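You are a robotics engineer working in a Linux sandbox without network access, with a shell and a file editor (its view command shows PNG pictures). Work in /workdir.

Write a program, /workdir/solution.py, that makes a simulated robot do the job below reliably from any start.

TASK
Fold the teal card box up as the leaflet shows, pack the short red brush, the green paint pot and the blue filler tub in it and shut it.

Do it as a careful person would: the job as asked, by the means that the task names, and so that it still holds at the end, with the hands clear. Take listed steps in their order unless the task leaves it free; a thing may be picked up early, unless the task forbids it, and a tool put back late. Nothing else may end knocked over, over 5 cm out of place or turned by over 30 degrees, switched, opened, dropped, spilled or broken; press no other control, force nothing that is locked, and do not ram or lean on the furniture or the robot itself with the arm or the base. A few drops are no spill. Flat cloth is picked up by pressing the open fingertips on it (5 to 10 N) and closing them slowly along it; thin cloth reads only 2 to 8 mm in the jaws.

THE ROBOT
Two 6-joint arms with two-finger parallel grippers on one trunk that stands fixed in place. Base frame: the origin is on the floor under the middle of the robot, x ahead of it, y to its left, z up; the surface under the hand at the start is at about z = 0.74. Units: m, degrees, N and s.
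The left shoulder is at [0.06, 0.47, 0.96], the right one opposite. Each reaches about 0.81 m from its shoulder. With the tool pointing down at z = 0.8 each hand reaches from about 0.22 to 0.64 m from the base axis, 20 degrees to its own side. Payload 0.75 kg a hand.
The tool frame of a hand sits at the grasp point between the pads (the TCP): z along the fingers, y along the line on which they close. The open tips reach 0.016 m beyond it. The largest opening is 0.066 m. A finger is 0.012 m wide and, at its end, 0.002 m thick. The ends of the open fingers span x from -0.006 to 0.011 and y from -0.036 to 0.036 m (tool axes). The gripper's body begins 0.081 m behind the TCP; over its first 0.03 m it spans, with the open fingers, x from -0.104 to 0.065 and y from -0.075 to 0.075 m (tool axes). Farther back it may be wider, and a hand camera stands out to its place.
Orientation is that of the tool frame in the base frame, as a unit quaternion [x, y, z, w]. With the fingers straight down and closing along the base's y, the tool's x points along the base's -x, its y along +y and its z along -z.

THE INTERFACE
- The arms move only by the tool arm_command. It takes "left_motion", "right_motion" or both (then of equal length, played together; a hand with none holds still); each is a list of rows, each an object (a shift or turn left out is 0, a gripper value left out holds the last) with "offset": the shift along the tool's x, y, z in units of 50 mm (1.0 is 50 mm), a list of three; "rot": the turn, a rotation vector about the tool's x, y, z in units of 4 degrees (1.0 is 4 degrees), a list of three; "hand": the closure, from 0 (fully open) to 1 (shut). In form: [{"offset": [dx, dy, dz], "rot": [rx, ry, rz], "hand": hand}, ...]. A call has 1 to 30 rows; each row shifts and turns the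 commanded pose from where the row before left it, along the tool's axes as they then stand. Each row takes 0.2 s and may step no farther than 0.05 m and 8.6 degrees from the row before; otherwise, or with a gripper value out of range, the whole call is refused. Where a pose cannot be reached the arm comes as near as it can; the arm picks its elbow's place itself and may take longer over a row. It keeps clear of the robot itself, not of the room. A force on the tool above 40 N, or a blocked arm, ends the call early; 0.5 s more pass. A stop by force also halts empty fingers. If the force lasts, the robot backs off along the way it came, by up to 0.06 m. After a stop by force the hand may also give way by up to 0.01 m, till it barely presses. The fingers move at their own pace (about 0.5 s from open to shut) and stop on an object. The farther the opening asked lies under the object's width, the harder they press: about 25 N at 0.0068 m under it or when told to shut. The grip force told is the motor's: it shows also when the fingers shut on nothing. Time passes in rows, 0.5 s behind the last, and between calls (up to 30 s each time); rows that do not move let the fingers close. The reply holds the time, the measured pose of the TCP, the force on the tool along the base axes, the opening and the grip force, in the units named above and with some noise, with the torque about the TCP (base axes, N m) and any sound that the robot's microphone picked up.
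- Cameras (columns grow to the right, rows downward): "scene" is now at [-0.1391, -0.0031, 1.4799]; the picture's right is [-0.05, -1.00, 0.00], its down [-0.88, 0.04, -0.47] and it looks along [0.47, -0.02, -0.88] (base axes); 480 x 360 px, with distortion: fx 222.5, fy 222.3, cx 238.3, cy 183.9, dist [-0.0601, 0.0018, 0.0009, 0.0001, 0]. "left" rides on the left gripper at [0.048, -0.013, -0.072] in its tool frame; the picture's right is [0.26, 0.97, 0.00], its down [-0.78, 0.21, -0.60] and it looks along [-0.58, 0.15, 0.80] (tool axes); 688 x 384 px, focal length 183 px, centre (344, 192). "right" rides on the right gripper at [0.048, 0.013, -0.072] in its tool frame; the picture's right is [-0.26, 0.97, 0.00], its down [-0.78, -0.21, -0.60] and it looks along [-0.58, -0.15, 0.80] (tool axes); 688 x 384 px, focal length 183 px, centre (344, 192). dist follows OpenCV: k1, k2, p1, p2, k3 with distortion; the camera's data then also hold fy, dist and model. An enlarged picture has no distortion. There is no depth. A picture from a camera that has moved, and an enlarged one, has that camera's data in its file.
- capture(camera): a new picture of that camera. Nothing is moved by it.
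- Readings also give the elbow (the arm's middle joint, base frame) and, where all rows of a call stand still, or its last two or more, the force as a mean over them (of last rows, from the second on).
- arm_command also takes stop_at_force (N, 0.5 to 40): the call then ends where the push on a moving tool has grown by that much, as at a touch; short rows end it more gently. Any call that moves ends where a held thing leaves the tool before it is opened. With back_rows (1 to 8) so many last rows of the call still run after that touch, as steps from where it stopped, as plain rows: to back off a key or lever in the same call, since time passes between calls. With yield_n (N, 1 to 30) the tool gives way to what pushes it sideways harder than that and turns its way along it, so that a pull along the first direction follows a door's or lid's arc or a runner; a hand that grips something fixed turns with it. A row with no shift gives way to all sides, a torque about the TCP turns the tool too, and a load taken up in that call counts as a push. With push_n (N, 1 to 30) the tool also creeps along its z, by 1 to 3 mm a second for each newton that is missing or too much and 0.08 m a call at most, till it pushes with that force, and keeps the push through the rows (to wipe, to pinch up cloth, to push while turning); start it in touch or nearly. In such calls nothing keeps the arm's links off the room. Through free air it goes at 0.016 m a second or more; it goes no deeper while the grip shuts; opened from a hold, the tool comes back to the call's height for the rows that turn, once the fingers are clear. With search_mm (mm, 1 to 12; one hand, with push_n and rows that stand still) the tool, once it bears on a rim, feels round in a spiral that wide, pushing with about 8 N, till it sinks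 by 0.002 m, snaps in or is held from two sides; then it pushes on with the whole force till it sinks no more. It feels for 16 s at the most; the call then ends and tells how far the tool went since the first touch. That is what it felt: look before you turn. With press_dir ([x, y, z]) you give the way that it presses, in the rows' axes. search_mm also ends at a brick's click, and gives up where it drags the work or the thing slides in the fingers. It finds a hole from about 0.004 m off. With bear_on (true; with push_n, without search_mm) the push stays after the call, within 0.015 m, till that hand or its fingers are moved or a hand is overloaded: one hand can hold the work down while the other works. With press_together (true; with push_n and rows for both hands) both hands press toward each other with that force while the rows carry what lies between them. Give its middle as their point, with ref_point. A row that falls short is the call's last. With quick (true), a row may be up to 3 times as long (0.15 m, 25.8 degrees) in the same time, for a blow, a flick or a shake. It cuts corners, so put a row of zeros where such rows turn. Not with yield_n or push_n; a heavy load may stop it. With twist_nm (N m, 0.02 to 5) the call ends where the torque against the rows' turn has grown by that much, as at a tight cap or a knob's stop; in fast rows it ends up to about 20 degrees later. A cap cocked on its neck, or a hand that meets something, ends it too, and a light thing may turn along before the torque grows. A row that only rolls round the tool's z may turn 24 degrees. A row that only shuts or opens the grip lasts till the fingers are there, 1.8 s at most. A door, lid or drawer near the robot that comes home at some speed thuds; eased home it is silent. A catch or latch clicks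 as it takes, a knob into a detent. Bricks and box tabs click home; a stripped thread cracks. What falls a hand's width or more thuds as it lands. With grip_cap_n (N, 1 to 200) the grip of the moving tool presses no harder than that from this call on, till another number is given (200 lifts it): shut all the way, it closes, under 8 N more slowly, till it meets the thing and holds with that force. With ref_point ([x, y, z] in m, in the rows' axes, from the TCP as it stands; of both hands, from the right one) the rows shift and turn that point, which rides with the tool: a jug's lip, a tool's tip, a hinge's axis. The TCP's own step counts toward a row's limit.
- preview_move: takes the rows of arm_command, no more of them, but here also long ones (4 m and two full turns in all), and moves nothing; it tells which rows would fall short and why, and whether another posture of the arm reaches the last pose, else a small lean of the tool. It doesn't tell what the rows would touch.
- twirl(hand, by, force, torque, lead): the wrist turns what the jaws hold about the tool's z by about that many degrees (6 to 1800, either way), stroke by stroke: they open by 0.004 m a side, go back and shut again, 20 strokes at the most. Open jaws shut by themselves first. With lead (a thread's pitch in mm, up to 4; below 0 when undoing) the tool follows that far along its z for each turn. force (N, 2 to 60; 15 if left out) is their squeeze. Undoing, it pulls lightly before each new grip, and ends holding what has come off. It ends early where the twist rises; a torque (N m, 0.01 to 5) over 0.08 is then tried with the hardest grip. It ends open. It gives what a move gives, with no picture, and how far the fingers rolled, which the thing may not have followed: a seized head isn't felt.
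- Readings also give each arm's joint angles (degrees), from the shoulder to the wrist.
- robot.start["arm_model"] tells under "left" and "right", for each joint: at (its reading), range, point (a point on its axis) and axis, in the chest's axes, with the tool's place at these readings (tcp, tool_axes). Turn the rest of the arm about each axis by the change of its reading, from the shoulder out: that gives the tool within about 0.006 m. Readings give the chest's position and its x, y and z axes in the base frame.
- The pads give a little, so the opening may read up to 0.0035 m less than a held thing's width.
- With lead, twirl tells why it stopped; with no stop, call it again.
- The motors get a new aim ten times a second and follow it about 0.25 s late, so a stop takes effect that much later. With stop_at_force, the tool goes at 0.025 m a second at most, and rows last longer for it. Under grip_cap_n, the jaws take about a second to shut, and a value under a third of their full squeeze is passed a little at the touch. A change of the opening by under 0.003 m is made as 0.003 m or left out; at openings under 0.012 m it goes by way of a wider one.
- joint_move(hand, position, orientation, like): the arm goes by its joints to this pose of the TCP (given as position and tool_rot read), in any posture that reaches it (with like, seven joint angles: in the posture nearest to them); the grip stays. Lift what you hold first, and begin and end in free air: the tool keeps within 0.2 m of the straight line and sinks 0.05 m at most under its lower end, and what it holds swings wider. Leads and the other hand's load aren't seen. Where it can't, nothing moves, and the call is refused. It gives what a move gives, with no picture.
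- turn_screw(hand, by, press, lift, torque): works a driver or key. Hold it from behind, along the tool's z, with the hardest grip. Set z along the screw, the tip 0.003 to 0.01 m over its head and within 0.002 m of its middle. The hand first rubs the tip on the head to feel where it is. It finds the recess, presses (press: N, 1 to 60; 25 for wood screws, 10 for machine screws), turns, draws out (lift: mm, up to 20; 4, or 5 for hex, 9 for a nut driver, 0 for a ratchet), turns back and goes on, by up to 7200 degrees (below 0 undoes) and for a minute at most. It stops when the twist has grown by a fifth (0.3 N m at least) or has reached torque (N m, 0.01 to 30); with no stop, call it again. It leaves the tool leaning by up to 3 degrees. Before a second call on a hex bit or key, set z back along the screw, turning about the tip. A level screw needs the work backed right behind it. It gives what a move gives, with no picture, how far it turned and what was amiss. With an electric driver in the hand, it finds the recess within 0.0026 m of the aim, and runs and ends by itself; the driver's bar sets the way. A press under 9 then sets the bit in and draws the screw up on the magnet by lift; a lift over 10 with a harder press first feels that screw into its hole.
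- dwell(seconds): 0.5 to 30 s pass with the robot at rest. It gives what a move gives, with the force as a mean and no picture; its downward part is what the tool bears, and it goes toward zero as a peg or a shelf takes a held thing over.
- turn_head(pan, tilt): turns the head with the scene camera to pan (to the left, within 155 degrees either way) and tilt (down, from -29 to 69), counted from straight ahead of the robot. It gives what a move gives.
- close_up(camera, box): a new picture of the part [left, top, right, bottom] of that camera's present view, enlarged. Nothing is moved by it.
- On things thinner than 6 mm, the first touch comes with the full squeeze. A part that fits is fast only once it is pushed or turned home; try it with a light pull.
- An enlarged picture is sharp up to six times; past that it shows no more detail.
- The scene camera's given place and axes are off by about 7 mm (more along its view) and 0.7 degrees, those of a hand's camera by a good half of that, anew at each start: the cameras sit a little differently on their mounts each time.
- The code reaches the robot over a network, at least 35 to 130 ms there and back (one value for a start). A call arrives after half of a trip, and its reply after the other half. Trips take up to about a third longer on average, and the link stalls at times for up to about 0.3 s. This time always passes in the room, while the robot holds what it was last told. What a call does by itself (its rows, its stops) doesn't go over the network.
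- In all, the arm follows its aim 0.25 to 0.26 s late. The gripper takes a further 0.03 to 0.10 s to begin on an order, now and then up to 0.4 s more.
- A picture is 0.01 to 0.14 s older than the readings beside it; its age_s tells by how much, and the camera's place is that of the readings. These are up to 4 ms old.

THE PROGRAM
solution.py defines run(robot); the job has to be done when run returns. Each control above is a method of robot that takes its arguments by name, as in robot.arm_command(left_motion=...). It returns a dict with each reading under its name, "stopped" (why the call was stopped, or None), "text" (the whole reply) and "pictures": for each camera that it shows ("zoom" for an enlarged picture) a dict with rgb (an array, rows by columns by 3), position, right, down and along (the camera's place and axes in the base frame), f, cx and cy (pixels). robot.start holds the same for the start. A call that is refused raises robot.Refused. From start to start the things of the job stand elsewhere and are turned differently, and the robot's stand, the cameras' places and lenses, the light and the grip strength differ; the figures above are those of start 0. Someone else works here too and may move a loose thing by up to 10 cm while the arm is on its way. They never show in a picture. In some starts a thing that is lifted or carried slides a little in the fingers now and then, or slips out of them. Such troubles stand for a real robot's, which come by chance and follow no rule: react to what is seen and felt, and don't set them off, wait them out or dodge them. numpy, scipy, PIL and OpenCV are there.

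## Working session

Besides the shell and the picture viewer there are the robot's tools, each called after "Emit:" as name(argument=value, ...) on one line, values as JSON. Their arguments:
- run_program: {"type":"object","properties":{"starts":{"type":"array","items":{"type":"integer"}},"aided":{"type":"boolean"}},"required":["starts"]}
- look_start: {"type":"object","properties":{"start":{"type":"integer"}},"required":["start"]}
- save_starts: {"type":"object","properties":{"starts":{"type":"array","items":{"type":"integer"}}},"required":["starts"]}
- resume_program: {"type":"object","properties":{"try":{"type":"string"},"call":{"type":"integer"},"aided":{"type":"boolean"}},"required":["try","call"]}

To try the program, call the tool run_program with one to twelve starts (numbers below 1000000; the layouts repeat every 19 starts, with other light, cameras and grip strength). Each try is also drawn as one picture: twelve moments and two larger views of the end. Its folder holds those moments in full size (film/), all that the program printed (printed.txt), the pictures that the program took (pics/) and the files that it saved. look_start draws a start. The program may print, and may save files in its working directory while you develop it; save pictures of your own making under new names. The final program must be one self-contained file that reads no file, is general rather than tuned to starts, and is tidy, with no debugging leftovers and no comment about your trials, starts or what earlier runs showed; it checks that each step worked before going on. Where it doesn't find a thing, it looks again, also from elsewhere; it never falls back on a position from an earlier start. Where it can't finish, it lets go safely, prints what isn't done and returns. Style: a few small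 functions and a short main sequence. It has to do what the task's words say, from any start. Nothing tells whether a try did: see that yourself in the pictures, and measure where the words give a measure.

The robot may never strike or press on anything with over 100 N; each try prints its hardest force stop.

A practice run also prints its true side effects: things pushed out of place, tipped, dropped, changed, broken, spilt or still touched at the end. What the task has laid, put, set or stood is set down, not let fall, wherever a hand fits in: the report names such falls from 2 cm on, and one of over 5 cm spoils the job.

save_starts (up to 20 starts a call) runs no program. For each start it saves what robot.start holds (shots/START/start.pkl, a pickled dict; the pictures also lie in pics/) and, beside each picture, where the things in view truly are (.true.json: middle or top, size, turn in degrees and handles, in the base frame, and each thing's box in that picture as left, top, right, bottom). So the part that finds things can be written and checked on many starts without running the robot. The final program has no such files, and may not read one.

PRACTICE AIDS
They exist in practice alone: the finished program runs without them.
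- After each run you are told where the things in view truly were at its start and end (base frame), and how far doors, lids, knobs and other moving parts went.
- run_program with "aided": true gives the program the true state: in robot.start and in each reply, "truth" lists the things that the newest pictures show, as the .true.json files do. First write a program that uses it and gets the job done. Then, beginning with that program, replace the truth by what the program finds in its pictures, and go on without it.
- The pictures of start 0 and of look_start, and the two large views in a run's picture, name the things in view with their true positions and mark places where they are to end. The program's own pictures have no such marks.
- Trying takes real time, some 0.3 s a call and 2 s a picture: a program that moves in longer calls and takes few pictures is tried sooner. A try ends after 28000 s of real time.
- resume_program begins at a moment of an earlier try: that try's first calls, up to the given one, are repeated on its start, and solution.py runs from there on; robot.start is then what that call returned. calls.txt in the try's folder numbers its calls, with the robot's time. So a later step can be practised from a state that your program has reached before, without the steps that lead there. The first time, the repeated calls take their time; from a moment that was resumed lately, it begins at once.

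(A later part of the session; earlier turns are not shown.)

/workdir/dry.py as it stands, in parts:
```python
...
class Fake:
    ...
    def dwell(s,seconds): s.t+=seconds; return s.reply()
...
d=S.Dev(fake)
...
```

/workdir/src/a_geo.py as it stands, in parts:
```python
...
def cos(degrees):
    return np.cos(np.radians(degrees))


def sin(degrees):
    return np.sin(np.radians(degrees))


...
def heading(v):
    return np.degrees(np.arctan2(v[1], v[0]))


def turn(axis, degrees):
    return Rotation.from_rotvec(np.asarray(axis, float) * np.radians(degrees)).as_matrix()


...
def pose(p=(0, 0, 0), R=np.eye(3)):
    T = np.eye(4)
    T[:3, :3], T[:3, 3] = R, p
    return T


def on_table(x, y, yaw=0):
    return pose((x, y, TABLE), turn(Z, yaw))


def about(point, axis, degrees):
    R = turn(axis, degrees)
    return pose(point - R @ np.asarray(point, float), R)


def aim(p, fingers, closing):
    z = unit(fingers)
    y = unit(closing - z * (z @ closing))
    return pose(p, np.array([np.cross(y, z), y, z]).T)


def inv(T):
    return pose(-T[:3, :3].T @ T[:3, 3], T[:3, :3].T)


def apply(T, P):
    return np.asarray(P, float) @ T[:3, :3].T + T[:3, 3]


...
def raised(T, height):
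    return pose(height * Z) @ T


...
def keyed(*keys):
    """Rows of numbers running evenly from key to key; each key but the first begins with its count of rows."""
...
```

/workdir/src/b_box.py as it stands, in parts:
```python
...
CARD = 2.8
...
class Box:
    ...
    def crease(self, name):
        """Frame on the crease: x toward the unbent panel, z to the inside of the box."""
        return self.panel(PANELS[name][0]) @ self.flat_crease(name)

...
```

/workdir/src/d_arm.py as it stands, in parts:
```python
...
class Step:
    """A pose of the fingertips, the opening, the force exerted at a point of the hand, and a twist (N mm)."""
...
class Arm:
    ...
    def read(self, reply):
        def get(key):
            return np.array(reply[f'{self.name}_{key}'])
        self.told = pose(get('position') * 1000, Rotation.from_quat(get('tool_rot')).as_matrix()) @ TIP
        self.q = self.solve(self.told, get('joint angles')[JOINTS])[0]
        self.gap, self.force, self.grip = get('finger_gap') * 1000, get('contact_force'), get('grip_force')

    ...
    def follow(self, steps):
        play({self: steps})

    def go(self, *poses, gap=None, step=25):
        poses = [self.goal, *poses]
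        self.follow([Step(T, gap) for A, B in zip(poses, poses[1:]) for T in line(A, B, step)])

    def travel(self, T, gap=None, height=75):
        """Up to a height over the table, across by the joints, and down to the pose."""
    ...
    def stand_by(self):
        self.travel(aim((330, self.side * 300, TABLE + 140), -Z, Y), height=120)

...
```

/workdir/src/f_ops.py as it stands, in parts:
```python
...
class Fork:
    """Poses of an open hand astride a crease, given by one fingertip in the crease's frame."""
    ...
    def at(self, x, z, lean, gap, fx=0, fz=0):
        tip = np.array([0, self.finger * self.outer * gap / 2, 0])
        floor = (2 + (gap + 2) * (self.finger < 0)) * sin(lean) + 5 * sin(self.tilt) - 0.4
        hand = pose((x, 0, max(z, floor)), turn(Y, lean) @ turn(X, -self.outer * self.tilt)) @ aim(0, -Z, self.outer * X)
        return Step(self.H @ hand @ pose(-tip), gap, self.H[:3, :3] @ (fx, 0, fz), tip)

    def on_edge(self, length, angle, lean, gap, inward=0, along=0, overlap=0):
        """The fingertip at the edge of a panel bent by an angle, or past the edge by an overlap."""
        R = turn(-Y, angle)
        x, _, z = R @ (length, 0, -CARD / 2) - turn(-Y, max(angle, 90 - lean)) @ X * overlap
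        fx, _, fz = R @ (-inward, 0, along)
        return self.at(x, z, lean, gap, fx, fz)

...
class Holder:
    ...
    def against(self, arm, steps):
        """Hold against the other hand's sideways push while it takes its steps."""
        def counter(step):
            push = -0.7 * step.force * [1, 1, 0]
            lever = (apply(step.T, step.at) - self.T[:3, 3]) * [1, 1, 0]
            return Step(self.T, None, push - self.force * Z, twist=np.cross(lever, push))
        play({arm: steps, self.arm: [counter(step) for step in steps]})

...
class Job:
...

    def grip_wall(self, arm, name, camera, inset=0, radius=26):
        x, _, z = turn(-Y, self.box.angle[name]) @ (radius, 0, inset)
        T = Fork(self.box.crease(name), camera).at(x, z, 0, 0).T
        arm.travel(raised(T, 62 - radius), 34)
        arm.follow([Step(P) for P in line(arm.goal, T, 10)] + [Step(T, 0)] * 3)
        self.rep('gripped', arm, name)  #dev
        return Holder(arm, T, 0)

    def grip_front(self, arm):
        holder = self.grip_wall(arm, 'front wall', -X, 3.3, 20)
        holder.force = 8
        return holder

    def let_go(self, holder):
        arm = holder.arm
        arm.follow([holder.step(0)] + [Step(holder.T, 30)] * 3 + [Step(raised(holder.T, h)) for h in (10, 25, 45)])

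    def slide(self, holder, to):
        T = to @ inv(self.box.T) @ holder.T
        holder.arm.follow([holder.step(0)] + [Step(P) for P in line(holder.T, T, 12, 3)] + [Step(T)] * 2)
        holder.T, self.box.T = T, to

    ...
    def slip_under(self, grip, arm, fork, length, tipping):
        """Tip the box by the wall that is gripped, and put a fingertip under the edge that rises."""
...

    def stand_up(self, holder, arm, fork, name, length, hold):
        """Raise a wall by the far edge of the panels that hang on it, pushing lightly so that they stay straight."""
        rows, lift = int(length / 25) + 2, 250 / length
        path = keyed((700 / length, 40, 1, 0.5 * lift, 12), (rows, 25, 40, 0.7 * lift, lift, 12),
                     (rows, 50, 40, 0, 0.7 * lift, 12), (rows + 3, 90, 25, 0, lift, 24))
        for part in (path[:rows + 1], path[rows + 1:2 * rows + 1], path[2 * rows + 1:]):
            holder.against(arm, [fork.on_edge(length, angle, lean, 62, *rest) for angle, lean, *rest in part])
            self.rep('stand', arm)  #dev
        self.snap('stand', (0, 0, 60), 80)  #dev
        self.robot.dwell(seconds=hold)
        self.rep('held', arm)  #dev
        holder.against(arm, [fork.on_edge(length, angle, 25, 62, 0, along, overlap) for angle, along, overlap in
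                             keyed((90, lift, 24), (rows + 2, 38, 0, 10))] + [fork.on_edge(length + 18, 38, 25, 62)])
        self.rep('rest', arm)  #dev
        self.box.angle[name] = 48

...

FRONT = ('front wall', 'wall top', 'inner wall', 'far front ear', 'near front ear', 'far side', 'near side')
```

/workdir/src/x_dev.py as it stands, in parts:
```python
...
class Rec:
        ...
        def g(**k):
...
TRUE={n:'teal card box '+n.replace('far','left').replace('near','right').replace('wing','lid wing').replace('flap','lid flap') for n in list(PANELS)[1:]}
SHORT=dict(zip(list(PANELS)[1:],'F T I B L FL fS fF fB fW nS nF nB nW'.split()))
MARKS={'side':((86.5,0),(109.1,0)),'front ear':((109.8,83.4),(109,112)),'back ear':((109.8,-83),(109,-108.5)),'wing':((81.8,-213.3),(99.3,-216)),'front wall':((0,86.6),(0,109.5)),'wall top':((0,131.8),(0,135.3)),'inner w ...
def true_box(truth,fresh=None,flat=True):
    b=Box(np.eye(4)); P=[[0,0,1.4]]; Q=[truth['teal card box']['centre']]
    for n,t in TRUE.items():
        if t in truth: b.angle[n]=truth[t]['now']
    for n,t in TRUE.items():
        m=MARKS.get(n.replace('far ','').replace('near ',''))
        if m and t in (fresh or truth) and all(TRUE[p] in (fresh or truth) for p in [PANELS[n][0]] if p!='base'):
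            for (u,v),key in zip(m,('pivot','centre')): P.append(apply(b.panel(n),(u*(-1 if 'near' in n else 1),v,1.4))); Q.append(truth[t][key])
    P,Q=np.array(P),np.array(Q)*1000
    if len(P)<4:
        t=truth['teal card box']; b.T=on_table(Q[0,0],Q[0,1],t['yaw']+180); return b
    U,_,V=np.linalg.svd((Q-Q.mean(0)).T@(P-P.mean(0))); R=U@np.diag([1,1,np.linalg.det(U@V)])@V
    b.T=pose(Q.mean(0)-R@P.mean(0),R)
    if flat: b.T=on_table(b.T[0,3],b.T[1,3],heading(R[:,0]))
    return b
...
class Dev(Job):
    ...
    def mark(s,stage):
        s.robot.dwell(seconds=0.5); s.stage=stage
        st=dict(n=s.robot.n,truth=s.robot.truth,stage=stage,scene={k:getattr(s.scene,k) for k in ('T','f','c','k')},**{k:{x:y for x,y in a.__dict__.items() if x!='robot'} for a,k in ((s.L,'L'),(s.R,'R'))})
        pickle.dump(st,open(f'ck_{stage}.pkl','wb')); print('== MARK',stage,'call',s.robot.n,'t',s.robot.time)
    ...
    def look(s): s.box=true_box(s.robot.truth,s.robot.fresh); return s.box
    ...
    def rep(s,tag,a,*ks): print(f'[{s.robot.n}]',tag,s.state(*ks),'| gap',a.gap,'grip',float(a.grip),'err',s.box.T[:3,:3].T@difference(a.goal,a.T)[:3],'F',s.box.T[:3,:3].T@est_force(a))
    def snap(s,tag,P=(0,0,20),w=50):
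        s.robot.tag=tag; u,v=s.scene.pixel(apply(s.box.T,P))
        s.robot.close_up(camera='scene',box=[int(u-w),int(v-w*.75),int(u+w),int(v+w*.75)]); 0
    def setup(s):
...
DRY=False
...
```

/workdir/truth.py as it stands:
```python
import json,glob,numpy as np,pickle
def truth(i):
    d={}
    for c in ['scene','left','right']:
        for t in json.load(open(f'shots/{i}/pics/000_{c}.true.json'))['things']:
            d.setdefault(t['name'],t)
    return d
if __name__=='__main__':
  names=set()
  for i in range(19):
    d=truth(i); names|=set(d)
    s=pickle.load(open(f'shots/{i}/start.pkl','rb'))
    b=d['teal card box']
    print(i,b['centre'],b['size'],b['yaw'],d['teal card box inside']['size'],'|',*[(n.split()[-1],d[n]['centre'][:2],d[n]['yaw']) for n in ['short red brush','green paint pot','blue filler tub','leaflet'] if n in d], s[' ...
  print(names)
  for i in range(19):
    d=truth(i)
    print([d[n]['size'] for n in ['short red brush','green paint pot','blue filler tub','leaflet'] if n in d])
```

```bash
cd /workdir && python3 - <<'E'
s=open('src/f_ops.py').read()
s=s.replace("""    def grip_wall(self, arm, name, camera, inset=0, radius=26):
        x, _, z = turn(-Y, self.box.angle[name]) @ (radius, 0, inset)
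        T = Fork(self.box.crease(name), camera).at(x, z, 0, 0).T
        arm.travel(raised(T, 62 - radius), 34)
""","""    def grip_wall(self, arm, name, camera, inset=0, radius=26, along=0, tilt=0):
        x, _, z = turn(-Y, self.box.angle[name]) @ (radius, 0, inset)
        T = Fork(self.box.crease(name) @ pose(along * Y), camera, tilt).at(x, z, 0, 0).T
        arm.travel(raised(T, 62 - radius), 30)
""")
s=s.replace("FRONT = (","""    def shut(self, holder, arm):
        wall = Fork(self.box.crease('back wall'), -X)
        lid = Fork(wall.H @ pose(45 * Z), -X)
        start = self.box.angle['back wall'] - 12
        arm.travel(wall.on_edge(230, start, 25, 62).T, 62, height=150)
        holder.against(arm, [wall.on_edge(210, angle, 25, 62, 0, along, overlap) for angle, along, overlap in
                             keyed((start, 0, -10), (3, start, 0, 14), (10, 90, 1.2, 26))])
        self.rep('upright', arm)  #dev

        def pressed(angle, force=2):
            return lid.on_edge(165, angle, 25, 62, 0.6 * force * sin(angle), force, 26)
        holder.against(arm, [pressed(angle) for angle in np.linspace(90, 125, 8)])
        self.rep('125', arm)  #dev
        self.snap('125', (0, 0, 60), 80)  #dev
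        self.let_go(holder)
        holder.arm.stand_by()
        self.rep('let go', arm)  #dev
        for a, b in ((125, 140), (140, 155), (155, 165), (165, 172), (172, 180)):
            arm.follow([pressed(angle) for angle in np.linspace(a, b, 5)[1:]])
            self.rep(f'lid {b}', arm)  #dev
            self.snap(f'lid {b}', (0, 0, 40), 60)  #dev
        for force in (6, 12):
            arm.follow([pressed(181, force)] * 6)
            self.rep(f'press {force}', arm)  #dev
        self.robot.dwell(seconds=10)
        arm.follow([pressed(angle, force) for angle, force in keyed((180, 10), (3, 180, 1), (4, 170, 0))])
        self.rep('eased', arm)  #dev
        arm.follow([pressed(angle, 0) for angle in np.linspace(170, 120, 8)])
        self.rep('free', arm)  #dev


FRONT = (""")
s=s.replace("\n\n\n    def shut","\n\n    def shut")
open('src/f_ops.py','w').write(s)
E
cat > exp/f12.py <<'E'
def experiment(d):
    L,R=d.L,d.R
    if DRY: d.setup(); d.box.T=on_table(363,84,0); d.box.angle.update({n:90 for n in d.box.angle if n not in ('lid','back wall')})
    d.look(); g=d.grip_front(L); d.slide(g,on_table(360,40)); d.rep('slid',L); d.look()
    fork=Fork(d.box.crease('back wall'),-X)
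    d.slip_under(g,R,fork,210,about((0,88,0),-X,4.5)); d.stand_up(g,R,fork,'back wall',210,8); R.stand_by(); d.let_go(g); d.snap('back',(0,-50,50),80); d.mark('back')
    d.look(); g=d.grip_wall(L,'far side',-Y,0,26,45,40); g.force=8
    d.shut(g,R); d.snap('end',(0,0,40),60)
E
./mk f12 && ./dry.py 0 | cut -c1-200 | tail -n +5; ./mk f12 034 flap
```

```text
== mark back t 83.9
dir/solution.py", line 536, in grip_wall
    arm.travel(raised(T, 62 - radius), 30)
    ~~~~~~~~~~^^^^^^^^^^^^^^^^^^^^^^^^^^^^
  File "/workdir/solution.py", line 371, in travel
    start, end = self.joints_for(up, self.aimed), self.posture(over)
                                                  ~~~~~~~~~~~~^^^^^^
  File "/workdir/solution.py", line 312, in posture
    return self.joints_for(T, np.array([swing, 15, 85, 0, 75, roll]))
           ~~~~~~~~~~~~~~~^^^^^^^^^^^^^^^^^^^^^^^^^^^^^^^^^^^^^^^^^^^
  File "/workdir/solution.py", line 305, in joints_for
    raise Trouble(f'the {self.name} hand cannot reach {T[:3, 3].round()}')
solution.Trouble: the left hand cannot reach [446.  85. 815.]

 time 84
034_start0 call 237
```

```bash
cd /workdir && sed -i "s/d.grip_wall(L,'far side',-Y,0,26,45,40)/d.grip_wall(L,'far side',Y,0,26,45,30)/" exp/f12.py && sed -i "s/    d.look(); g=d.grip_wall(L,'far/    d.look(); g=d.grip_wall(L,'far/" exp/f12.py && ./mk f12 && ./dry.py 0 | cut -c1-200 | tail -n +5; ./mk f12 034 flap
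```

```text
== mark back t 83.9
  !! left let_go:548/shut:710 hands=29 q [ 36.  37.  87.  36.  44. -78.]
  !! left travel:375/stand_by:389/shut:711 hands=23 q [ 32.   2. 121.   0.  57.  32.]
  !! right shut:714 reach=21 q [58. 53. 45. 15. 62. 53.]
  !! right shut:714 reach=17 q [59. 56. 42. 15. 61. 54.]
  !! right shut:714 reach=16 q [59. 59. 41. 15. 60. 53.]
  !! right shut:714 reach=16 q [59. 60. 41. 15. 58. 53.]
  !! right shut:718 reach=16 q [59. 60. 41. 15. 57. 53.]
  !! right shut:718 reach=16 q [59. 60. 41. 15. 57. 53.]
  !! right shut:721 reach=16 q [59. 58. 41. 15. 60. 54.]
  !! right shut:723 reach=16 q [55. 37. 62. 16. 61. 49.]
 time 131
034_start0 call 237
```

```bash
cd /workdir && sed -i "s/on_table(360,40)/on_table(360,0)/" exp/f12.py && python3 - <<'E'
s=open('src/f_ops.py').read()
s=s.replace("[Step(raised(holder.T, h)) for h in (10, 25, 45)])","[Step(holder.T @ pose(-h * Z)) for h in (10, 25, 45)])")
s=s.replace("        holder.arm.stand_by()\n        self.rep('let go'","        holder.arm.go(pose((0, 100, 20)) @ holder.arm.goal)\n        holder.arm.stand_by()\n        self.rep('let go'")
open('src/f_ops.py','w').write(s)
E
./mk f12 && ./dry.py 0 | cut -c1-200 | tail -n +5; ./mk f12 034 flap
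```

```text
== mark back t 84.9
 time 134
034_start0 call 237
```

Emit:
resume_program(try="034_start0", call=237, aided=true)

```text
start 0: the program ran to its end; ended at 671 s after 44 calls; force stops 0; side effects: none; picture: runs/035_start0/film.png
truly, at the start (base frame, m): teal card box middle [0.324, -0.05, 0.741], turned -160.0 degrees; short red brush middle [0.38, 0.311, 0.748], turned -38.0 degrees; teal card box inside top [0.325, -0.051, 0.743], turned -160.0 degrees; green paint pot middle [0.413, 0.16, 0.757], turned 0.0 degrees; blue filler tub middle [0.491, 0.271, 0.754], turned 42.0 degrees; teal card box left front ear middle [0.388, 0.093, 0.742], turned to -0.0 degrees (shut 90.0, open 0.0); teal card box inner wall middle [0.269, 0.101, 0.742], turned to -0.0 degrees (shut 90.0, open 0.0); teal card box wall top middle [0.278, 0.077, 0.742], turned to -0.0 degrees (shut 90.0, open 0.0); teal card box right side middle [0.222, -0.087, 0.741], turned to 0.0 degrees (shut 90.0, open 0.0); leaflet middle [0.644, 0.089, 0.873], turned -90.0 degrees; teal card box front wall middle [0.287, 0.053, 0.742], turned to 0.0 degrees (shut 90.0, open 0.0); teal card box back wall middle [0.362, -0.152, 0.741], turned to 0.0 degrees (shut 90.0, open 0.0); teal card box right front ear middle [0.183, 0.018, 0.742], turned to 0.0 degrees (shut 90.0, open 0.0); teal card box right back ear middle [0.259, -0.189, 0.741], turned to 0.0 degrees (shut 90.0, open 0.0); teal card box left side middle [0.427, -0.012, 0.741], turned to 0.0 degrees (shut 90.0, open 0.0); teal card box left back ear middle [0.464, -0.114, 0.742], turned to 0.0 degrees (shut 90.0, open 0.0)
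truly, at the end (base frame, m): teal card box middle [0.362, 0.001, 0.741], turned -179.0 degrees; short red brush middle [0.38, 0.311, 0.748], turned -38.0 degrees; teal card box inside top [0.362, -0.001, 0.743], turned -179.0 degrees; green paint pot middle [0.289, 0.228, 0.757], turned 0.0 degrees; blue filler tub middle [0.491, 0.271, 0.754], turned 42.0 degrees; teal card box wall top middle [0.361, 0.085, 0.787], turned to 80.8 degrees (shut 90.0, open 0.0); teal card box inner wall middle [0.361, 0.081, 0.765], turned to 98.1 degrees (shut 90.0, open 0.0); teal card box left side middle [0.449, 0.002, 0.764], turned to 90.0 degrees (shut 90.0, open 0.0); teal card box right side middle [0.276, 0.0, 0.764], turned to 90.0 degrees (shut 90.0, open 0.0); teal card box front wall middle [0.361, 0.088, 0.764], turned to 89.4 degrees (shut 90.0, open 0.0); teal card box left back ear middle [0.425, -0.082, 0.764], turned to 88.2 degrees (shut 90.0, open 0.0); teal card box right back ear middle [0.303, -0.083, 0.764], turned to 89.8 degrees (shut 90.0, open 0.0); teal card box back wall middle [0.364, -0.104, 0.754], turned to 34.8 degrees (shut 90.0, open 0.0); teal card box left lid wing middle [0.446, -0.182, 0.829], turned to 93.7 degrees (shut 90.0, open 0.0); teal card box lid middle [0.365, -0.19, 0.813], turned to -0.8 degrees (shut 90.0, open 0.0); teal card box right lid wing middle [0.283, -0.184, 0.829], turned to 90.9 degrees (shut 90.0, open 0.0)
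truly, parts that move: teal card box left front ear turns from 90 (shut) to 0 (open) degrees: -0 at the start, -0 to -0 on the way, -0 at the end; teal card box inner wall turns from 90 (shut) to 0 (open) degrees: -0 at the start, -0 to 99.9 on the way, 98.1 at the end; teal card box wall top turns from 90 (shut) to 0 (open) degrees: -0 at the start, -0 to 81 on the way, 80.8 at the end; teal card box right side turns from 90 (shut) to 0 (open) degrees: 0 at the start, 0 to 90 on the way, 90 at the end; teal card box front wall turns from 90 (shut) to 0 (open) degrees: 0 at the start, 0 to 90.5 on the way, 89.4 at the end; teal card box back wall turns from 90 (shut) to 0 (open) degrees: 0 at the start, -1.5 to 83.3 on the way, 34.8 at the end; teal card box right front ear turns from 90 (shut) to 0 (open) degrees: 0 at the start, 0 to 0 on the way, 0 at the end; teal card box right back ear turns from 90 (shut) to 0 (open) degrees: 0 at the start, 0 to 90.1 on the way, 89.8 at the end
```

```bash
cd /workdir && ./o | sed -E 's/ (F|T|I|fS|nS|fF|nF)=[0-9]+\??//g' | cut -c1-200
```

```text
[239] gripped box [363.3  84.    0. ] [-0.1  0.   2. ] | gap 8.5 grip 25.4 err [ 2.2  0.5 -0.5] F [-2.1  1.3  2.7]
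[240] slid box [360.8   0.1   0.4] [ 0.1  0.1 -0. ] FL=95 fB=88 fW=94 nB=90 nW=91 | gap 8.5 grip 25.2 err [ 1.8  0.6 -0.3] F [ 0.6 -1.7 -3.4]
[242] tipped box [360.8  -0.7   6.1] [-3.8  0.   0. ] FL=95 fB=88 fW=94 nB=90 nW=91 | gap 8.5 grip 25.1 err [ 1.8 -0.7 -1. ] F [-2.1  1.5  2.4]
[245] under box [362.4   2.4   0.4] [0.1 0.1 0.4] B=2 L=2 FL=95 fB=88 fW=94 nB=90? nW=91 | gap 61.7 grip 0.1 err [1.7 0.7 0.7] F [-1.9 -1.5  2. ]
[247] stand box [362.4   2.1   3. ] [-5.1 -0.   0.4] B=2? L=12 FL=95 fB=88 fW=94 nB=90 nW=91 | gap 62.1 grip 1.2 err [-0.5  0.4 -0. ] F [-1.6 -0.4  3.3]
[248] stand box [362.4   4.2   7.5] [-14.4  -0.    0.4] B=2? L=14 FL=95 fB=88 fW=94 nB=90 nW=91 | gap 61.9 grip 0.1 err [-0.8  0.2  0.6] F [-2.8 -2.4  5. ]
[249] stand box [362.4   1.9  -0.1] [-0.1 -0.   0.4] B=82 L=11 FL=95 fB=89 fW=94 nB=90? nW=91 | gap 61.9 grip 0.1 err [-1.3  1.3  1.4] F [-0.7 -0.5  0.9]
[251] held box [362.4   1.7   0.1] [-0.1  0.   0.4] B=83 L=10 FL=95 fB=89 fW=94 nB=90? nW=91 | gap 61.9 grip 0.1 err [-1.3  1.3  1.4] F [-0.7 -0.5  0.9]
[252] rest box [362.5  -5.4  -4.5] [15.6  0.1  0.4] B=83? FL=95 fB=88 fW=94 nB=90 nW=91 | gap 61.7 grip 0.0 err [-0.4 -1.3  1.7] F [ 3.8  3.6 -4.4]
== MARK back call 256 t 621.4
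[258] gripped box [362.    1.1   0.1] [-0.1 -0.   0.6] | gap 2.0 grip 24.9 err [ 0.3  0.2 -1.3] F [-2.5  3.1 -0.4]
[260] upright box [362.3   1.1   0.1] [-0.   0.   0.8] B=35 FL=95 fB=88 fW=94 nB=90? nW=91 | gap 61.7 grip 0.0 err [-4.2  1.5 -0.2] F [ 2.6  3.  -2. ]
[261] 125 box [362.3   1.1   0.1] [-0.   0.   0.8] B=35 FL=95? fB=88 fW=94? nB=90 nW=91 | gap 61.7 grip 0.1 err [-3.8  1.  -3.5] F [-2.5 -4.7  4.6]
[265] let go box [362.4   1.   -0.1] [-0.1 -0.   0.8] B=35 FL=95? fB=88 fW=94 nB=90 nW=91 | gap 61.7 grip 0.1 err [-3.8  1.  -3.5] F [-2.5 -4.7  4.6]
[266] lid 140 box [362.4   1.   -0.1] [-0.1 -0.   0.8] B=35 FL=95? fB=88 fW=94 nB=90 nW=91 | gap 61.7 grip 0.1 err [-3.3  0.8 -2.7] F [-1.3 -2.7  3.7]
[268] lid 155 box [362.4   1.   -0.1] [-0.1 -0.   0.8] B=35 FL=95? fB=88 fW=94 nB=90 nW=91 | gap 61.7 grip 0.1 err [-1.7 -0.5 -3.4] F [-0.6 -1.1  2.1]
[270] lid 165 box [362.4   1.   -0.1] [-0.1 -0.   0.8] B=35 FL=95? fB=88 fW=94 nB=90 nW=91 | gap 61.7 grip 0.1 err [-1.9 -0.4 -3.2] F [0.4 0.5 0.1]
[272] lid 172 box [362.4   1.   -0.1] [-0.1 -0.   0.8] B=35 FL=95? fB=88 fW=94 nB=90 nW=91 | gap 61.7 grip 0.0 err [-1.4 -0.7 -4. ] F [-0.7 -1.6 -0.1]
[274] lid 180 box [362.4   1.   -0.1] [-0.1 -0.   0.8] B=35 FL=95? fB=88 fW=94 nB=90 nW=91 | gap 61.7 grip 0.0 err [-2.6 -1.1 -3.8] F [-1.3 -3.3  1. ]
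[276] press 6 box [362.4   1.   -0.1] [-0.1 -0.   0.8] B=35 FL=95? fB=88 fW=94 nB=90 nW=91 | gap 61.7 grip 0.0 err [ -5.4  -4.9 -13.5] F [-1.2 -3.8  0.1]
[277] press 12 box [362.4   1.   -0.1] [-0.1 -0.   0.8] B=35 FL=95? fB=88 fW=94 nB=90 nW=91 | gap 61.7 grip 0.2 err [ -8.4 -10.2 -25.3] F [-0.1 -2.  -2.2]
[279] eased box [362.4   1.   -0.1] [-0.1 -0.   0.8] B=35 FL=95? fB=88 fW=94 nB=90 nW=91 | gap 61.7 grip 0.0 err [-0.6  2.3  1.7] F [ 1.2  2.1 -0.6]
[280] free box [362.4   1.   -0.1] [-0.1 -0.   0.8] B=35 FL=95? fB=88 fW=94 nB=90 nW=91 | gap 61.7 grip 0.0 err [-0.5 -0.8 -0.6] F [-0.6 -1.3 -2.4]
```

```bash
cd /workdir && python3 - <<'E'
s=open('src/x_dev.py').read()
s=s.replace("""    for n,t in TRUE.items():
        m=MARKS""","""    if fresh and TRUE['back wall'] not in fresh and TRUE['lid'] in fresh:
        t=truth['teal card box']; p=apply(inv(on_table(*np.array(t['centre'][:2])*1000,t['yaw']+180)),np.array(truth[TRUE['lid']]['centre'])*1000); b.angle['back wall']=heading((-86.5-p[1],p[2]-1.4))-0.65*b.angle['lid']
    for n,t in TRUE.items():
        m=MARKS""").replace("if m and t in (fresh or truth) and all(","if m and t in (fresh or truth) and ('wing' not in n or b.angle['back wall']<1) and all(")
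open('src/x_dev.py','w').write(s)
s=open('src/f_ops.py').read()
s=s.replace("def stand_up(self, holder, arm, fork, name, length, hold):","def stand_up(self, holder, arm, fork, name, length, hold, top=90, rest=38):")
s=s.replace("(rows + 3, 90, 25, 0, lift, 24))","(rows + 3, top, 25, 0, lift, 24))").replace("keyed((90, lift, 24), (rows + 2, 38, 0, 10))] + [fork.on_edge(length + 18, 38, 25, 62)])","keyed((top, lift, 24), (rows + 2, rest, 0, 10))] + [fork.on_edge(length + 18, rest, 25, 62)])")
open('src/f_ops.py','w').write(s)
E
sed -i "s/'back wall',210,8)/'back wall',210,8,98,32)/; s/d.look(); g=d.grip_wall(L,'far/d.look(); d.rep('back',L); g=d.grip_wall(L,'far/" exp/f12.py; ./mk f12 034 flap
```

```text
034_start0 call 237
```

Emit:
resume_program(try="034_start0", call=237, aided=true)

```text
start 0: the program ran to its end; ended at 671 s after 44 calls; force stops 0; side effects: kit box flap is still touched; picture: runs/036_start0/film.png
truly, at the start (base frame, m): teal card box middle [0.324, -0.05, 0.741], turned -160.0 degrees; short red brush middle [0.38, 0.311, 0.748], turned -38.0 degrees; teal card box inside top [0.325, -0.051, 0.743], turned -160.0 degrees; green paint pot middle [0.413, 0.16, 0.757], turned 0.0 degrees; blue filler tub middle [0.491, 0.271, 0.754], turned 42.0 degrees; teal card box left front ear middle [0.388, 0.093, 0.742], turned to -0.0 degrees (shut 90.0, open 0.0); teal card box inner wall middle [0.269, 0.101, 0.742], turned to -0.0 degrees (shut 90.0, open 0.0); teal card box wall top middle [0.278, 0.077, 0.742], turned to -0.0 degrees (shut 90.0, open 0.0); teal card box right side middle [0.222, -0.087, 0.741], turned to 0.0 degrees (shut 90.0, open 0.0); leaflet middle [0.644, 0.089, 0.873], turned -90.0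 degrees; teal card box front wall middle [0.287, 0.053, 0.742], turned to 0.0 degrees (shut 90.0, open 0.0); teal card box back wall middle [0.362, -0.152, 0.741], turned to 0.0 degrees (shut 90.0, open 0.0); teal card box right front ear middle [0.183, 0.018, 0.742], turned to 0.0 degrees (shut 90.0, open 0.0); teal card box right back ear middle [0.259, -0.189, 0.741], turned to 0.0 degrees (shut 90.0, open 0.0); teal card box left side middle [0.427, -0.012, 0.741], turned to 0.0 degrees (shut 90.0, open 0.0); teal card box left back ear middle [0.464, -0.114, 0.742], turned to 0.0 degrees (shut 90.0, open 0.0)
truly, at the end (base frame, m): teal card box middle [0.356, 0.017, 0.741], turned 179.0 degrees; short red brush middle [0.38, 0.311, 0.748], turned -38.0 degrees; green paint pot middle [0.289, 0.228, 0.757], turned 0.0 degrees; blue filler tub middle [0.491, 0.271, 0.754], turned 42.0 degrees; teal card box lid flap middle [0.356, 0.031, 0.924], turned to -6.5 degrees (shut 90.0, open 0.0); teal card box lid middle [0.356, -0.031, 0.846], turned to 59.5 degrees (shut 90.0, open 0.0); teal card box left lid wing middle [0.437, -0.017, 0.837], turned to 91.7 degrees (shut 90.0, open 0.0); teal card box right lid wing middle [0.274, -0.015, 0.837], turned to 89.1 degrees (shut 90.0, open 0.0); teal card box wall top middle [0.357, 0.101, 0.787], turned to 81.4 degrees (shut 90.0, open 0.0); teal card box back wall middle [0.355, -0.077, 0.763], turned to 70.7 degrees (shut 90.0, open 0.0); teal card box left side middle [0.443, 0.016, 0.764], turned to 89.6 degrees (shut 90.0, open 0.0); teal card box left back ear middle [0.417, -0.067, 0.764], turned to 88.2 degrees (shut 90.0, open 0.0); teal card box right side middle [0.27, 0.018, 0.764], turned to 89.9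 degrees (shut 90.0, open 0.0); teal card box inner wall middle [0.357, 0.097, 0.765], turned to 97.6 degrees (shut 90.0, open 0.0); teal card box front wall middle [0.357, 0.104, 0.764], turned to 89.4 degrees (shut 90.0, open 0.0); leaflet middle [0.644, 0.089, 0.873], turned -90.0 degrees
truly, parts that move: teal card box left front ear turns from 90 (shut) to 0 (open) degrees: -0 at the start, -0 to -0 on the way, -0 at the end; teal card box inner wall turns from 90 (shut) to 0 (open) degrees: -0 at the start, -0 to 100.1 on the way, 97.6 at the end; teal card box wall top turns from 90 (shut) to 0 (open) degrees: -0 at the start, -0 to 81.4 on the way, 81.4 at the end; teal card box right side turns from 90 (shut) to 0 (open) degrees: 0 at the start, 0 to 90 on the way, 89.9 at the end; teal card box front wall turns from 90 (shut) to 0 (open) degrees: 0 at the start, 0 to 90.5 on the way, 89.4 at the end; teal card box back wall turns from 90 (shut) to 0 (open) degrees: 0 at the start, -1.5 to 90.6 on the way, 70.7 at the end; teal card box right front ear turns from 90 (shut) to 0 (open) degrees: 0 at the start, 0 to 0 on the way, 0 at the end; teal card box right back ear turns from 90 (shut) to 0 (open) degrees: 0 at the start, 0 to 90 on the way, 89 at the end
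```

```bash
cd /workdir && ./o | sed -E 's/ (F|T|I|fS|nS|fF|nF)=[0-9]+\??//g' | cut -c1-200 | tail -n +7; ./v last 3 0.8 125 'lid 140' 'lid 155' 'lid 165' 'lid 172' 'lid 180' end
```

```text
[249] stand box [361.5   1.1   0.2] [-0.3  0.   0.3] B=90 L=11 FL=95 fB=90 fW=94 nB=90? nW=91 | gap 61.9 grip 0.1 err [-1.6  1.6  0.4] F [-0.6 -0.6  0.7]
[251] held box [361.5   0.9   0.4] [-0.3  0.   0.2] B=91 L=11 FL=95 fB=90 fW=94 nB=90? nW=91 | gap 61.9 grip 0.1 err [-1.6  1.6  0.4] F [-0.6 -0.6  0.7]
[252] rest box [361.6   0.6  -0.1] [-0.2 -0.   0.4] B=38? L=-1 FL=90 fB=88 fW=94 nB=90 nW=91 | gap 61.7 grip 0.1 err [-1.  -0.5  1.1] F [ 5.1  4.  -6.6]
== MARK back call 256 t 621.5
[256] back box [359.8  -6.5  -0.1] [-0.1  0.   0.5] B=32? L=-2 FL=69 fB=88 fW=94 nB=90 nW=91 | gap 30.4 grip 0.0 err [ 0.8 -0.  -1. ] F [-3.2  3.6  5.4]
[258] gripped box [358.9  -7.1   0.2] [0.1 0.  0.7] | gap 2.0 grip 25.1 err [-0.7  1.6 -1.7] F [-2.8  3.3  4.6]
[260] upright box [358.8  -7.1   0.1] [-0.1  0.1  0.7] B=87 L=6 FL=77 fB=89 fW=94 nB=90? nW=91 | gap 61.9 grip 0.1 err [-3.5  2.1 -0.5] F [-2.2 -3.5  4.6]
[261] 125 box [363.7   0.3  -0.2] [-0.1  0.  -0.3] B=91 L=30 FL=65 fB=90 fW=94 nB=90? nW=91 | gap 62.8 grip 2.7 err [ 1.2 -3.8  4.2] F [ 6.3 12.7 -9.7]
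[265] let go box [356.3  13.3  -0.3] [-0.1 -0.  -0.9] B=91 L=30 FL=77 fB=90 fW=94 nB=90? nW=91 | gap 62.8 grip 2.7 err [ 1.2 -3.8  4.2] F [ 6.3 12.7 -9.7]
[266] lid 140 box [356.4  13.9  -0.2] [-0.1 -0.  -0.8] B=91 L=45 FL=77 fB=90 fW=94 nB=90? nW=91 | gap 61.7 grip 0.1 err [-1.5  1.5 -1. ] F [ 1.6  3.  -2.1]
[268] lid 155 box [356.3  13.7  -0.3] [-0.1 -0.1 -0.8] B=90 L=62 FL=77 fB=90 fW=94 nB=90? nW=91 | gap 61.7 grip 0.1 err [-1.1  1.5 -1.1] F [ 0.5  0.8 -1.4]
[270] lid 165 box [356.6  13.7  -0.3] [-0.1 -0.  -0.8] B=90 L=73 FL=77 fB=90 fW=94 nB=90? nW=91 | gap 61.7 grip 0.1 err [-1.1  1.1 -0.5] F [ 0.4  0.7 -0.1]
[272] lid 172 box [357.9  17.3  -0.3] [-0.1 -0.  -0.8] B=91 L=78 FL=77 fB=90 fW=94 nB=90? nW=91 | gap 61.7 grip 0.0 err [0.7 3.1 7.5] F [ 3.2  6.2 -7.7]
[274] lid 180 box [360.6  24.4  -0.3] [-0.1 -0.  -1. ] B=90 L=78 FL=75 fB=90 fW=94 nB=90? nW=91 | gap 60.8 grip 0.0 err [ 3.8  8.4 27.1] F [ 0.7  1.9 -8.4]
[276] press 6 box [357.9  18.9  -0.2] [-0.1  0.  -0.7] B=90 L=89 FL=10 fB=90 fW=94 nB=90? nW=91 | gap 60.7 grip 0.0 err [0.5 4.8 6.6] F [-2.7 -5.4 -3.5]
[277] press 12 box [357.7  18.5  -0.2] [-0.1 -0.1 -0.9] B=87 L=94 FL=-58 fB=89 fW=93 nB=90? nW=91 | gap 59.9 grip 0.1 err [-0.1  2.6 -0.6] F [ -5.6 -10.6  -0.2]
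[279] eased box [356.2  17.2  -0.2] [-0.1 -0.1 -0.6] B=86 L=83 FL=-9 fB=89 fW=92 nB=90? nW=89 | gap 61.7 grip 0.0 err [-0.7  2.8  1.3] F [-0.5 -1.1  3. ]
[280] free box [356.3  17.1  -0.2] [-0.2  0.  -0.6] B=71 L=59 FL=-7 fB=88 fW=92 nB=89 nW=89 | gap 61.7 grip 0.0 err [-0.9  0.  -1.1] F [-0.4 -1.   1. ]
runs/036_start0 9
```

View /workdir/pics/m.png

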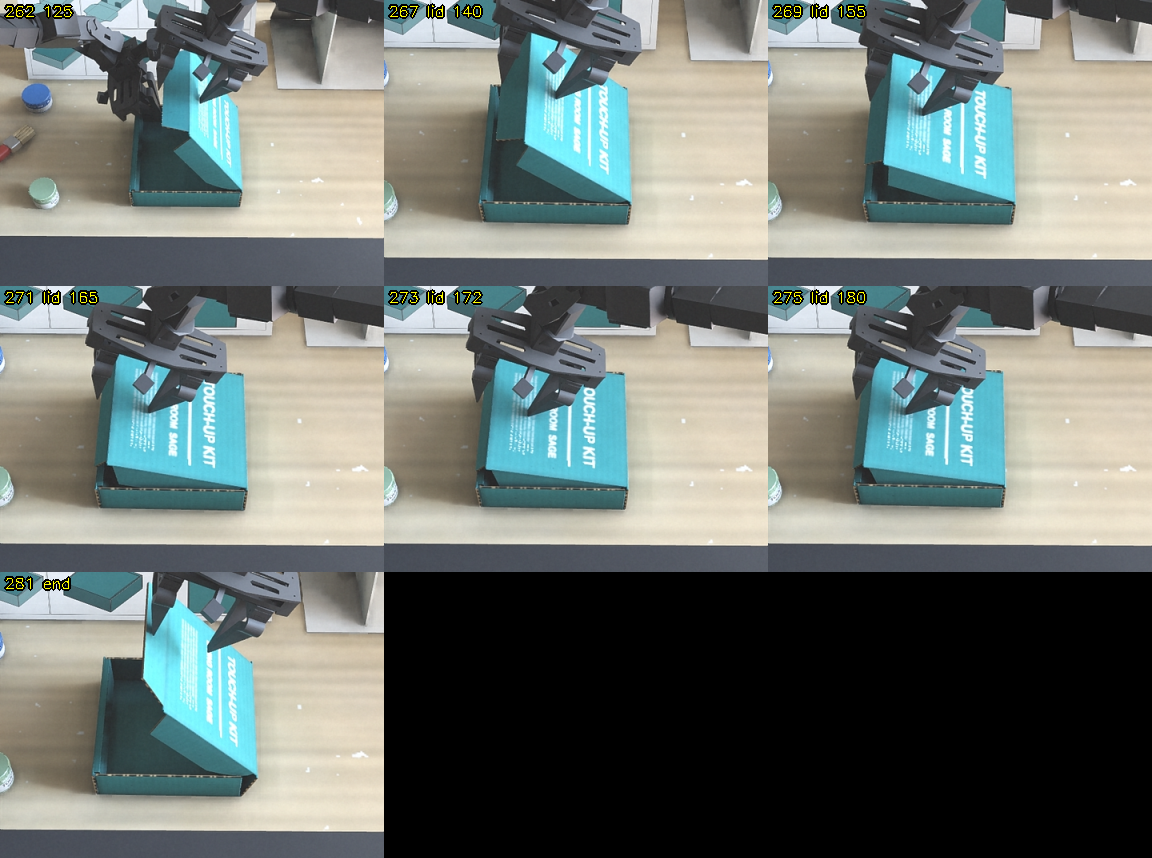

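```bash
cd /workdir && python3 - <<'E'
s=open('src/f_ops.py').read()
s=s.replace("keyed((top, lift, 24), (rows + 2, rest, 0, 10))] + [fork.on_edge(length + 18, rest, 25, 62)])","keyed((top, lift, 24), (rows, rest, 0, 10), (3, rest, 0, -12), (2, rest + 4, 0, -25))])")
a=s.index("    def shut(self"); b=s.index("FRONT = (")
s=s[:a]+'''    def prongs(self, arm, v, z, tilt, fv=0, fz=0):
        """Both open fingertips side by side across the box, the hand leaning to its own side."""
        T = self.box.T @ aim((0, v, z), (0, -arm.side * sin(tilt), -cos(tilt)), -arm.side * X)
        return Step(T @ pose(-5 * X), 50, self.box.T[:3, :3] @ (0, fv, fz))

    def shut(self, holder, arm):
        def pressed(wall, lid, reach, tilt, force=0, inward=0):
            x, _, z = turn(-Y, wall) @ X * 45 + turn(-Y, wall + lid) @ (reach, 0, -CARD / 2)
            fx, _, fz = turn(-Y, wall + lid) @ (-inward, 0, force)
            return self.prongs(arm, -86.5 - x, z + CARD / 2, tilt, -fx, fz)
        start = self.box.angle['back wall'] - 12
        arm.travel(pressed(start, 0, 190, 50).T, 50, height=150)
        holder.against(arm, [pressed(*key) for key in keyed((start, 0, 190, 50, 0, 0), (3, start, 0, 150, 50, 0, 0),
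                                                            (5, 60, 0, 145, 48, 0.5, 0), (6, 90, 0, 130, 42, 1.5, 1))])
        self.rep('upright', arm)  #dev
        holder.against(arm, [pressed(90, *key) for key in keyed((0, 130, 42, 1.5, 1), (5, 25, 115, 38, 2.5, 1.5))])
        self.rep('25', arm)  #dev
        self.snap('25', (0, 0, 60), 80)  #dev
        self.let_go(holder)
        other = holder.arm
        other.go(pose((0, 80, 0)) @ other.goal)
        other.travel(self.prongs(other, 125, 60, 40).T, 50, height=60)
        self.rep('let go', arm)  #dev
        arm.follow([pressed(90, *key) for key in keyed((25, 115, 38, 2.5, 1.5), (10, 74, 115, 30, 2, 0))])
        self.rep('74', arm)  #dev
        other.follow([self.prongs(other, v, z, 40, -f) for v, z, f in keyed((125, 60, 0), (4, 92, 64, 0), (5, 76, 64, 1.5))])
        self.rep('tuck', other)  #dev
        self.snap('tuck', (0, 0, 40), 60)  #dev
        for a, b in ((74, 78), (78, 82)):
            arm.follow([pressed(90, angle, 115, 30, 3.5) for angle in np.linspace(a, b, 4)[1:]])
            self.rep(f'lid {b}', arm)  #dev
        self.snap('in', (0, 0, 40), 60)  #dev
        if self.look().angle['flap'] < 80 and not DRY: return  #dev
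        other.follow([self.prongs(other, v, z, 40) for v, z in keyed((78, 64), (2, 90, 66), (3, 140, 75))])
        arm.follow([pressed(90, angle, 115, 30, 4) for angle in np.linspace(82, 90, 5)[1:]])
        self.rep('lid 90', arm)  #dev
        for force in (6, 12):
            arm.follow([pressed(90, 90, 115, 30, force)] * 6)
            self.rep(f'press {force}', arm)  #dev
        self.robot.dwell(seconds=10)
        arm.follow([pressed(90, angle, 115, 30, force) for angle, force in keyed((90, 10), (3, 90, 1), (4, 82, 0))])
        self.rep('eased', arm)  #dev
        arm.follow([pressed(90, angle, 115, 30) for angle in np.linspace(82, 40, 8)])
        self.rep('free', arm)  #dev
        self.robot.dwell(seconds=10)
        self.rep('later', arm)  #dev


'''+s[b:]
open('src/f_ops.py','w').write(s)
E
sed -i "s/210,8,98,32)/210,8,98,55)/; s/d.grip_wall(L,'far side',Y,0,26,45,30)/d.grip_wall(L,'far side',-Y,0,28,42,-30)/" exp/f12.py; sed -i "s/self.box.angle\[name\] = 48/self.box.angle[name] = 42/" src/f_ops.py;  ./mk f12 && ./dry.py 0 | cut -c1-200 | tail -n +5; ./mk f12 034 flap
```

```text
== mark back t 85.3
 time 148
034_start0 call 237
```

```bash
cd /workdir && python3 - <<'E'
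s=open('src/f_ops.py').read()
s=s.replace("return Step(T @ pose(-5 * X), 50,","return Step(T, 50,")
s=s.replace("(reach, 0, -CARD / 2)\n            fx, _, fz = turn(-Y, wall + lid)","(reach, 0, -CARD / 2 - 5 * abs(sin(wall + lid + tilt)))\n            fx, _, fz = turn(-Y, wall + lid)")
s=s.replace("keyed((125, 60, 0), (4, 92, 64, 0), (5, 76, 64, 1.5))","keyed((125, 60, 0), (4, 92, 59, 0), (5, 78.5, 59, 1.5))").replace("((74, 78), (78, 82))","((74, 77), (77, 80))").replace("keyed((78, 64), (2, 90, 66), (3, 140, 75))","keyed((80, 59), (2, 92, 63), (3, 140, 75))").replace("np.linspace(82, 90, 5)","np.linspace(80, 90, 5)")
open('src/f_ops.py','w').write(s)
E
./mk f12 && ./dry.py 0 -v | cut -c1-200 | grep shut; ./mk f12 034 flap
```

```text
  !! right travel:375/shut:707 hands=289 platform=104 table=110 body-box=70flap reach=249 J5=57 J46=109 maxx=165 q [  2.  14. 131.  66.  57.  43.]
  !! left shut:708 hands=134 platform=110 table=82 body-box=44flap reach=98 J5=41 J46=71 maxx=78 q [ 39.  45.  80.  36.  41. 104.]
  !! left shut:711 hands=83 platform=120 table=82 body-box=20flap reach=98 J5=39 J46=71 maxx=78 q [ 39.  45.  80.  36.  41. 104.]
  !! left let_go:548/shut:714 hands=83 platform=196 table=82 body-box=53far side reach=98 J5=41 J46=71 maxx=78 q [ 37.  39.  84.  35.  44. 104.]
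  !! left go:365/shut:716 hands=114 platform=196 table=121 body-box=94wall top reach=123 J5=43 J46=74 maxx=79 q [29. 32. 97. 40. 43. 91.]
  !! left travel:375/shut:717 hands=157 platform=110 table=85 body-box=107front wall reach=155 J5=34 J46=84 maxx=79 q [ 34.  26. 118.  73.  34.  62.]
  !! right shut:719 hands=83 platform=110 table=133 body-box=22flap reach=109 J5=38 J46=54 maxx=165 q [ 52.  38.  84.  30.  38. 121.]
  !! left shut:721 hands=40 platform=110 table=84 body-box=82front wall reach=208 J5=32 J46=102 maxx=165 q [ 40.  29. 111.  70.  32.  70.]
  !! right shut:725 hands=36 platform=110 table=127 body-box=63flap reach=109 J5=38 J46=54 maxx=165 q [ 52.  38.  83.  30.  38. 121.]
  !! right shut:725 hands=33 platform=110 table=122 body-box=62lid reach=108 J5=37 J46=54 maxx=165 q [ 52.  39.  83.  31.  37. 121.]
  !! left shut:729 hands=34 platform=110 table=84 body-box=82front wall reach=209 J5=32 J46=104 maxx=165 q [ 32.  22. 119.  70.  36.  64.]
  !! right shut:730 hands=93 platform=110 table=102 body-box=49lid reach=107 J5=35 J46=55 maxx=165 q [ 52.  41.  83.  32.  35. 119.]
  !! right shut:733 hands=95 platform=110 table=102 body-box=49lid reach=107 J5=35 J46=56 maxx=165 q [ 52.  41.  83.  32.  35. 119.]
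  !! right shut:733 hands=95 platform=110 table=102 body-box=49lid reach=107 J5=35 J46=56 maxx=165 q [ 52.  41.  83.  32.  35. 119.]
  !! right shut:736 hands=93 platform=110 table=102 body-box=49lid reach=107 J5=35 J46=54 maxx=165 q [ 52.  40.  83.  31.  37. 121.]
  !! right shut:738 hands=93 platform=110 table=118 body-box=52flap reach=108 J5=37 J46=53 maxx=165 q [ 49.  27.  90.  29.  43. 121.]
034_start0 call 237
```

Emit:
resume_program(try="034_start0", call=237, aided=true)

```text
start 0: the program ran to its end; ended at 656 s after 35 calls; force stops 0; side effects: kit box flap is still touched; picture: runs/037_start0/film.png
truly, at the start (base frame, m): teal card box middle [0.324, -0.05, 0.741], turned -160.0 degrees; short red brush middle [0.38, 0.311, 0.748], turned -38.0 degrees; teal card box inside top [0.325, -0.051, 0.743], turned -160.0 degrees; green paint pot middle [0.413, 0.16, 0.757], turned 0.0 degrees; blue filler tub middle [0.491, 0.271, 0.754], turned 42.0 degrees; teal card box left front ear middle [0.388, 0.093, 0.742], turned to -0.0 degrees (shut 90.0, open 0.0); teal card box inner wall middle [0.269, 0.101, 0.742], turned to -0.0 degrees (shut 90.0, open 0.0); teal card box wall top middle [0.278, 0.077, 0.742], turned to -0.0 degrees (shut 90.0, open 0.0); teal card box right side middle [0.222, -0.087, 0.741], turned to 0.0 degrees (shut 90.0, open 0.0); leaflet middle [0.644, 0.089, 0.873], turned -90.0 degrees; teal card box front wall middle [0.287, 0.053, 0.742], turned to 0.0 degrees (shut 90.0, open 0.0); teal card box back wall middle [0.362, -0.152, 0.741], turned to 0.0 degrees (shut 90.0, open 0.0); teal card box right front ear middle [0.183, 0.018, 0.742], turned to 0.0 degrees (shut 90.0, open 0.0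); teal card box right back ear middle [0.259, -0.189, 0.741], turned to 0.0 degrees (shut 90.0, open 0.0); teal card box left side middle [0.427, -0.012, 0.741], turned to 0.0 degrees (shut 90.0, open 0.0); teal card box left back ear middle [0.464, -0.114, 0.742], turned to 0.0 degrees (shut 90.0, open 0.0)
truly, at the end (base frame, m): teal card box middle [0.362, 0.22, 0.741], turned -180.0 degrees; short red brush middle [0.376, 0.323, 0.748], turned -3.0 degrees; teal card box inside top [0.362, 0.218, 0.743], turned -180.0 degrees; green paint pot middle [0.288, 0.328, 0.757], turned -11.0 degrees; blue filler tub middle [0.491, 0.271, 0.754], turned 42.0 degrees; teal card box lid middle [0.362, 0.05, 0.836], turned to 10.2 degrees (shut 90.0, open 0.0); teal card box wall top middle [0.361, 0.303, 0.787], turned to 80.9 degrees (shut 90.0, open 0.0); teal card box inner wall middle [0.361, 0.299, 0.765], turned to 98.1 degrees (shut 90.0, open 0.0); teal card box lid flap middle [0.362, 0.018, 0.903], turned to 119.9 degrees (shut 90.0, open 0.0); teal card box left lid wing middle [0.443, 0.062, 0.849], turned to 93.6 degrees (shut 90.0, open 0.0); teal card box right lid wing middle [0.28, 0.061, 0.849], turned to 90.9 degrees (shut 90.0, open 0.0); teal card box back wall middle [0.362, 0.116, 0.757], turned to 42.1 degrees (shut 90.0, open 0.0); teal card box left back ear middle [0.423, 0.136, 0.764], turned to 87.7 degrees (shut 90.0, open 0.0); teal card box right back ear middle [0.301, 0.136, 0.764], turned to 89.7 degrees (shut 90.0, open 0.0); teal card box right side middle [0.275, 0.219, 0.764], turned to 90.0 degrees (shut 90.0, open 0.0); teal card box left side middle [0.448, 0.22, 0.764], turned to 90.0 degrees (shut 90.0, open 0.0)
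truly, parts that move: teal card box left front ear turns from 90 (shut) to 0 (open) degrees: -0 at the start, -0 to -0 on the way, -0 at the end; teal card box inner wall turns from 90 (shut) to 0 (open) degrees: -0 at the start, -0 to 100.3 on the way, 98.1 at the end; teal card box wall top turns from 90 (shut) to 0 (open) degrees: -0 at the start, -0 to 80.9 on the way, 80.9 at the end; teal card box right side turns from 90 (shut) to 0 (open) degrees: 0 at the start, 0 to 90 on the way, 90 at the end; teal card box front wall turns from 90 (shut) to 0 (open) degrees: 0 at the start, 0 to 90.5 on the way, 89.4 at the end; teal card box back wall turns from 90 (shut) to 0 (open) degrees: 0 at the start, -1.6 to 90.6 on the way, 42.1 at the end; teal card box right front ear turns from 90 (shut) to 0 (open) degrees: 0 at the start, 0 to 0 on the way, 0 at the end; teal card box right back ear turns from 90 (shut) to 0 (open) degrees: 0 at the start, 0 to 90.1 on the way, 89.7 at the end
```

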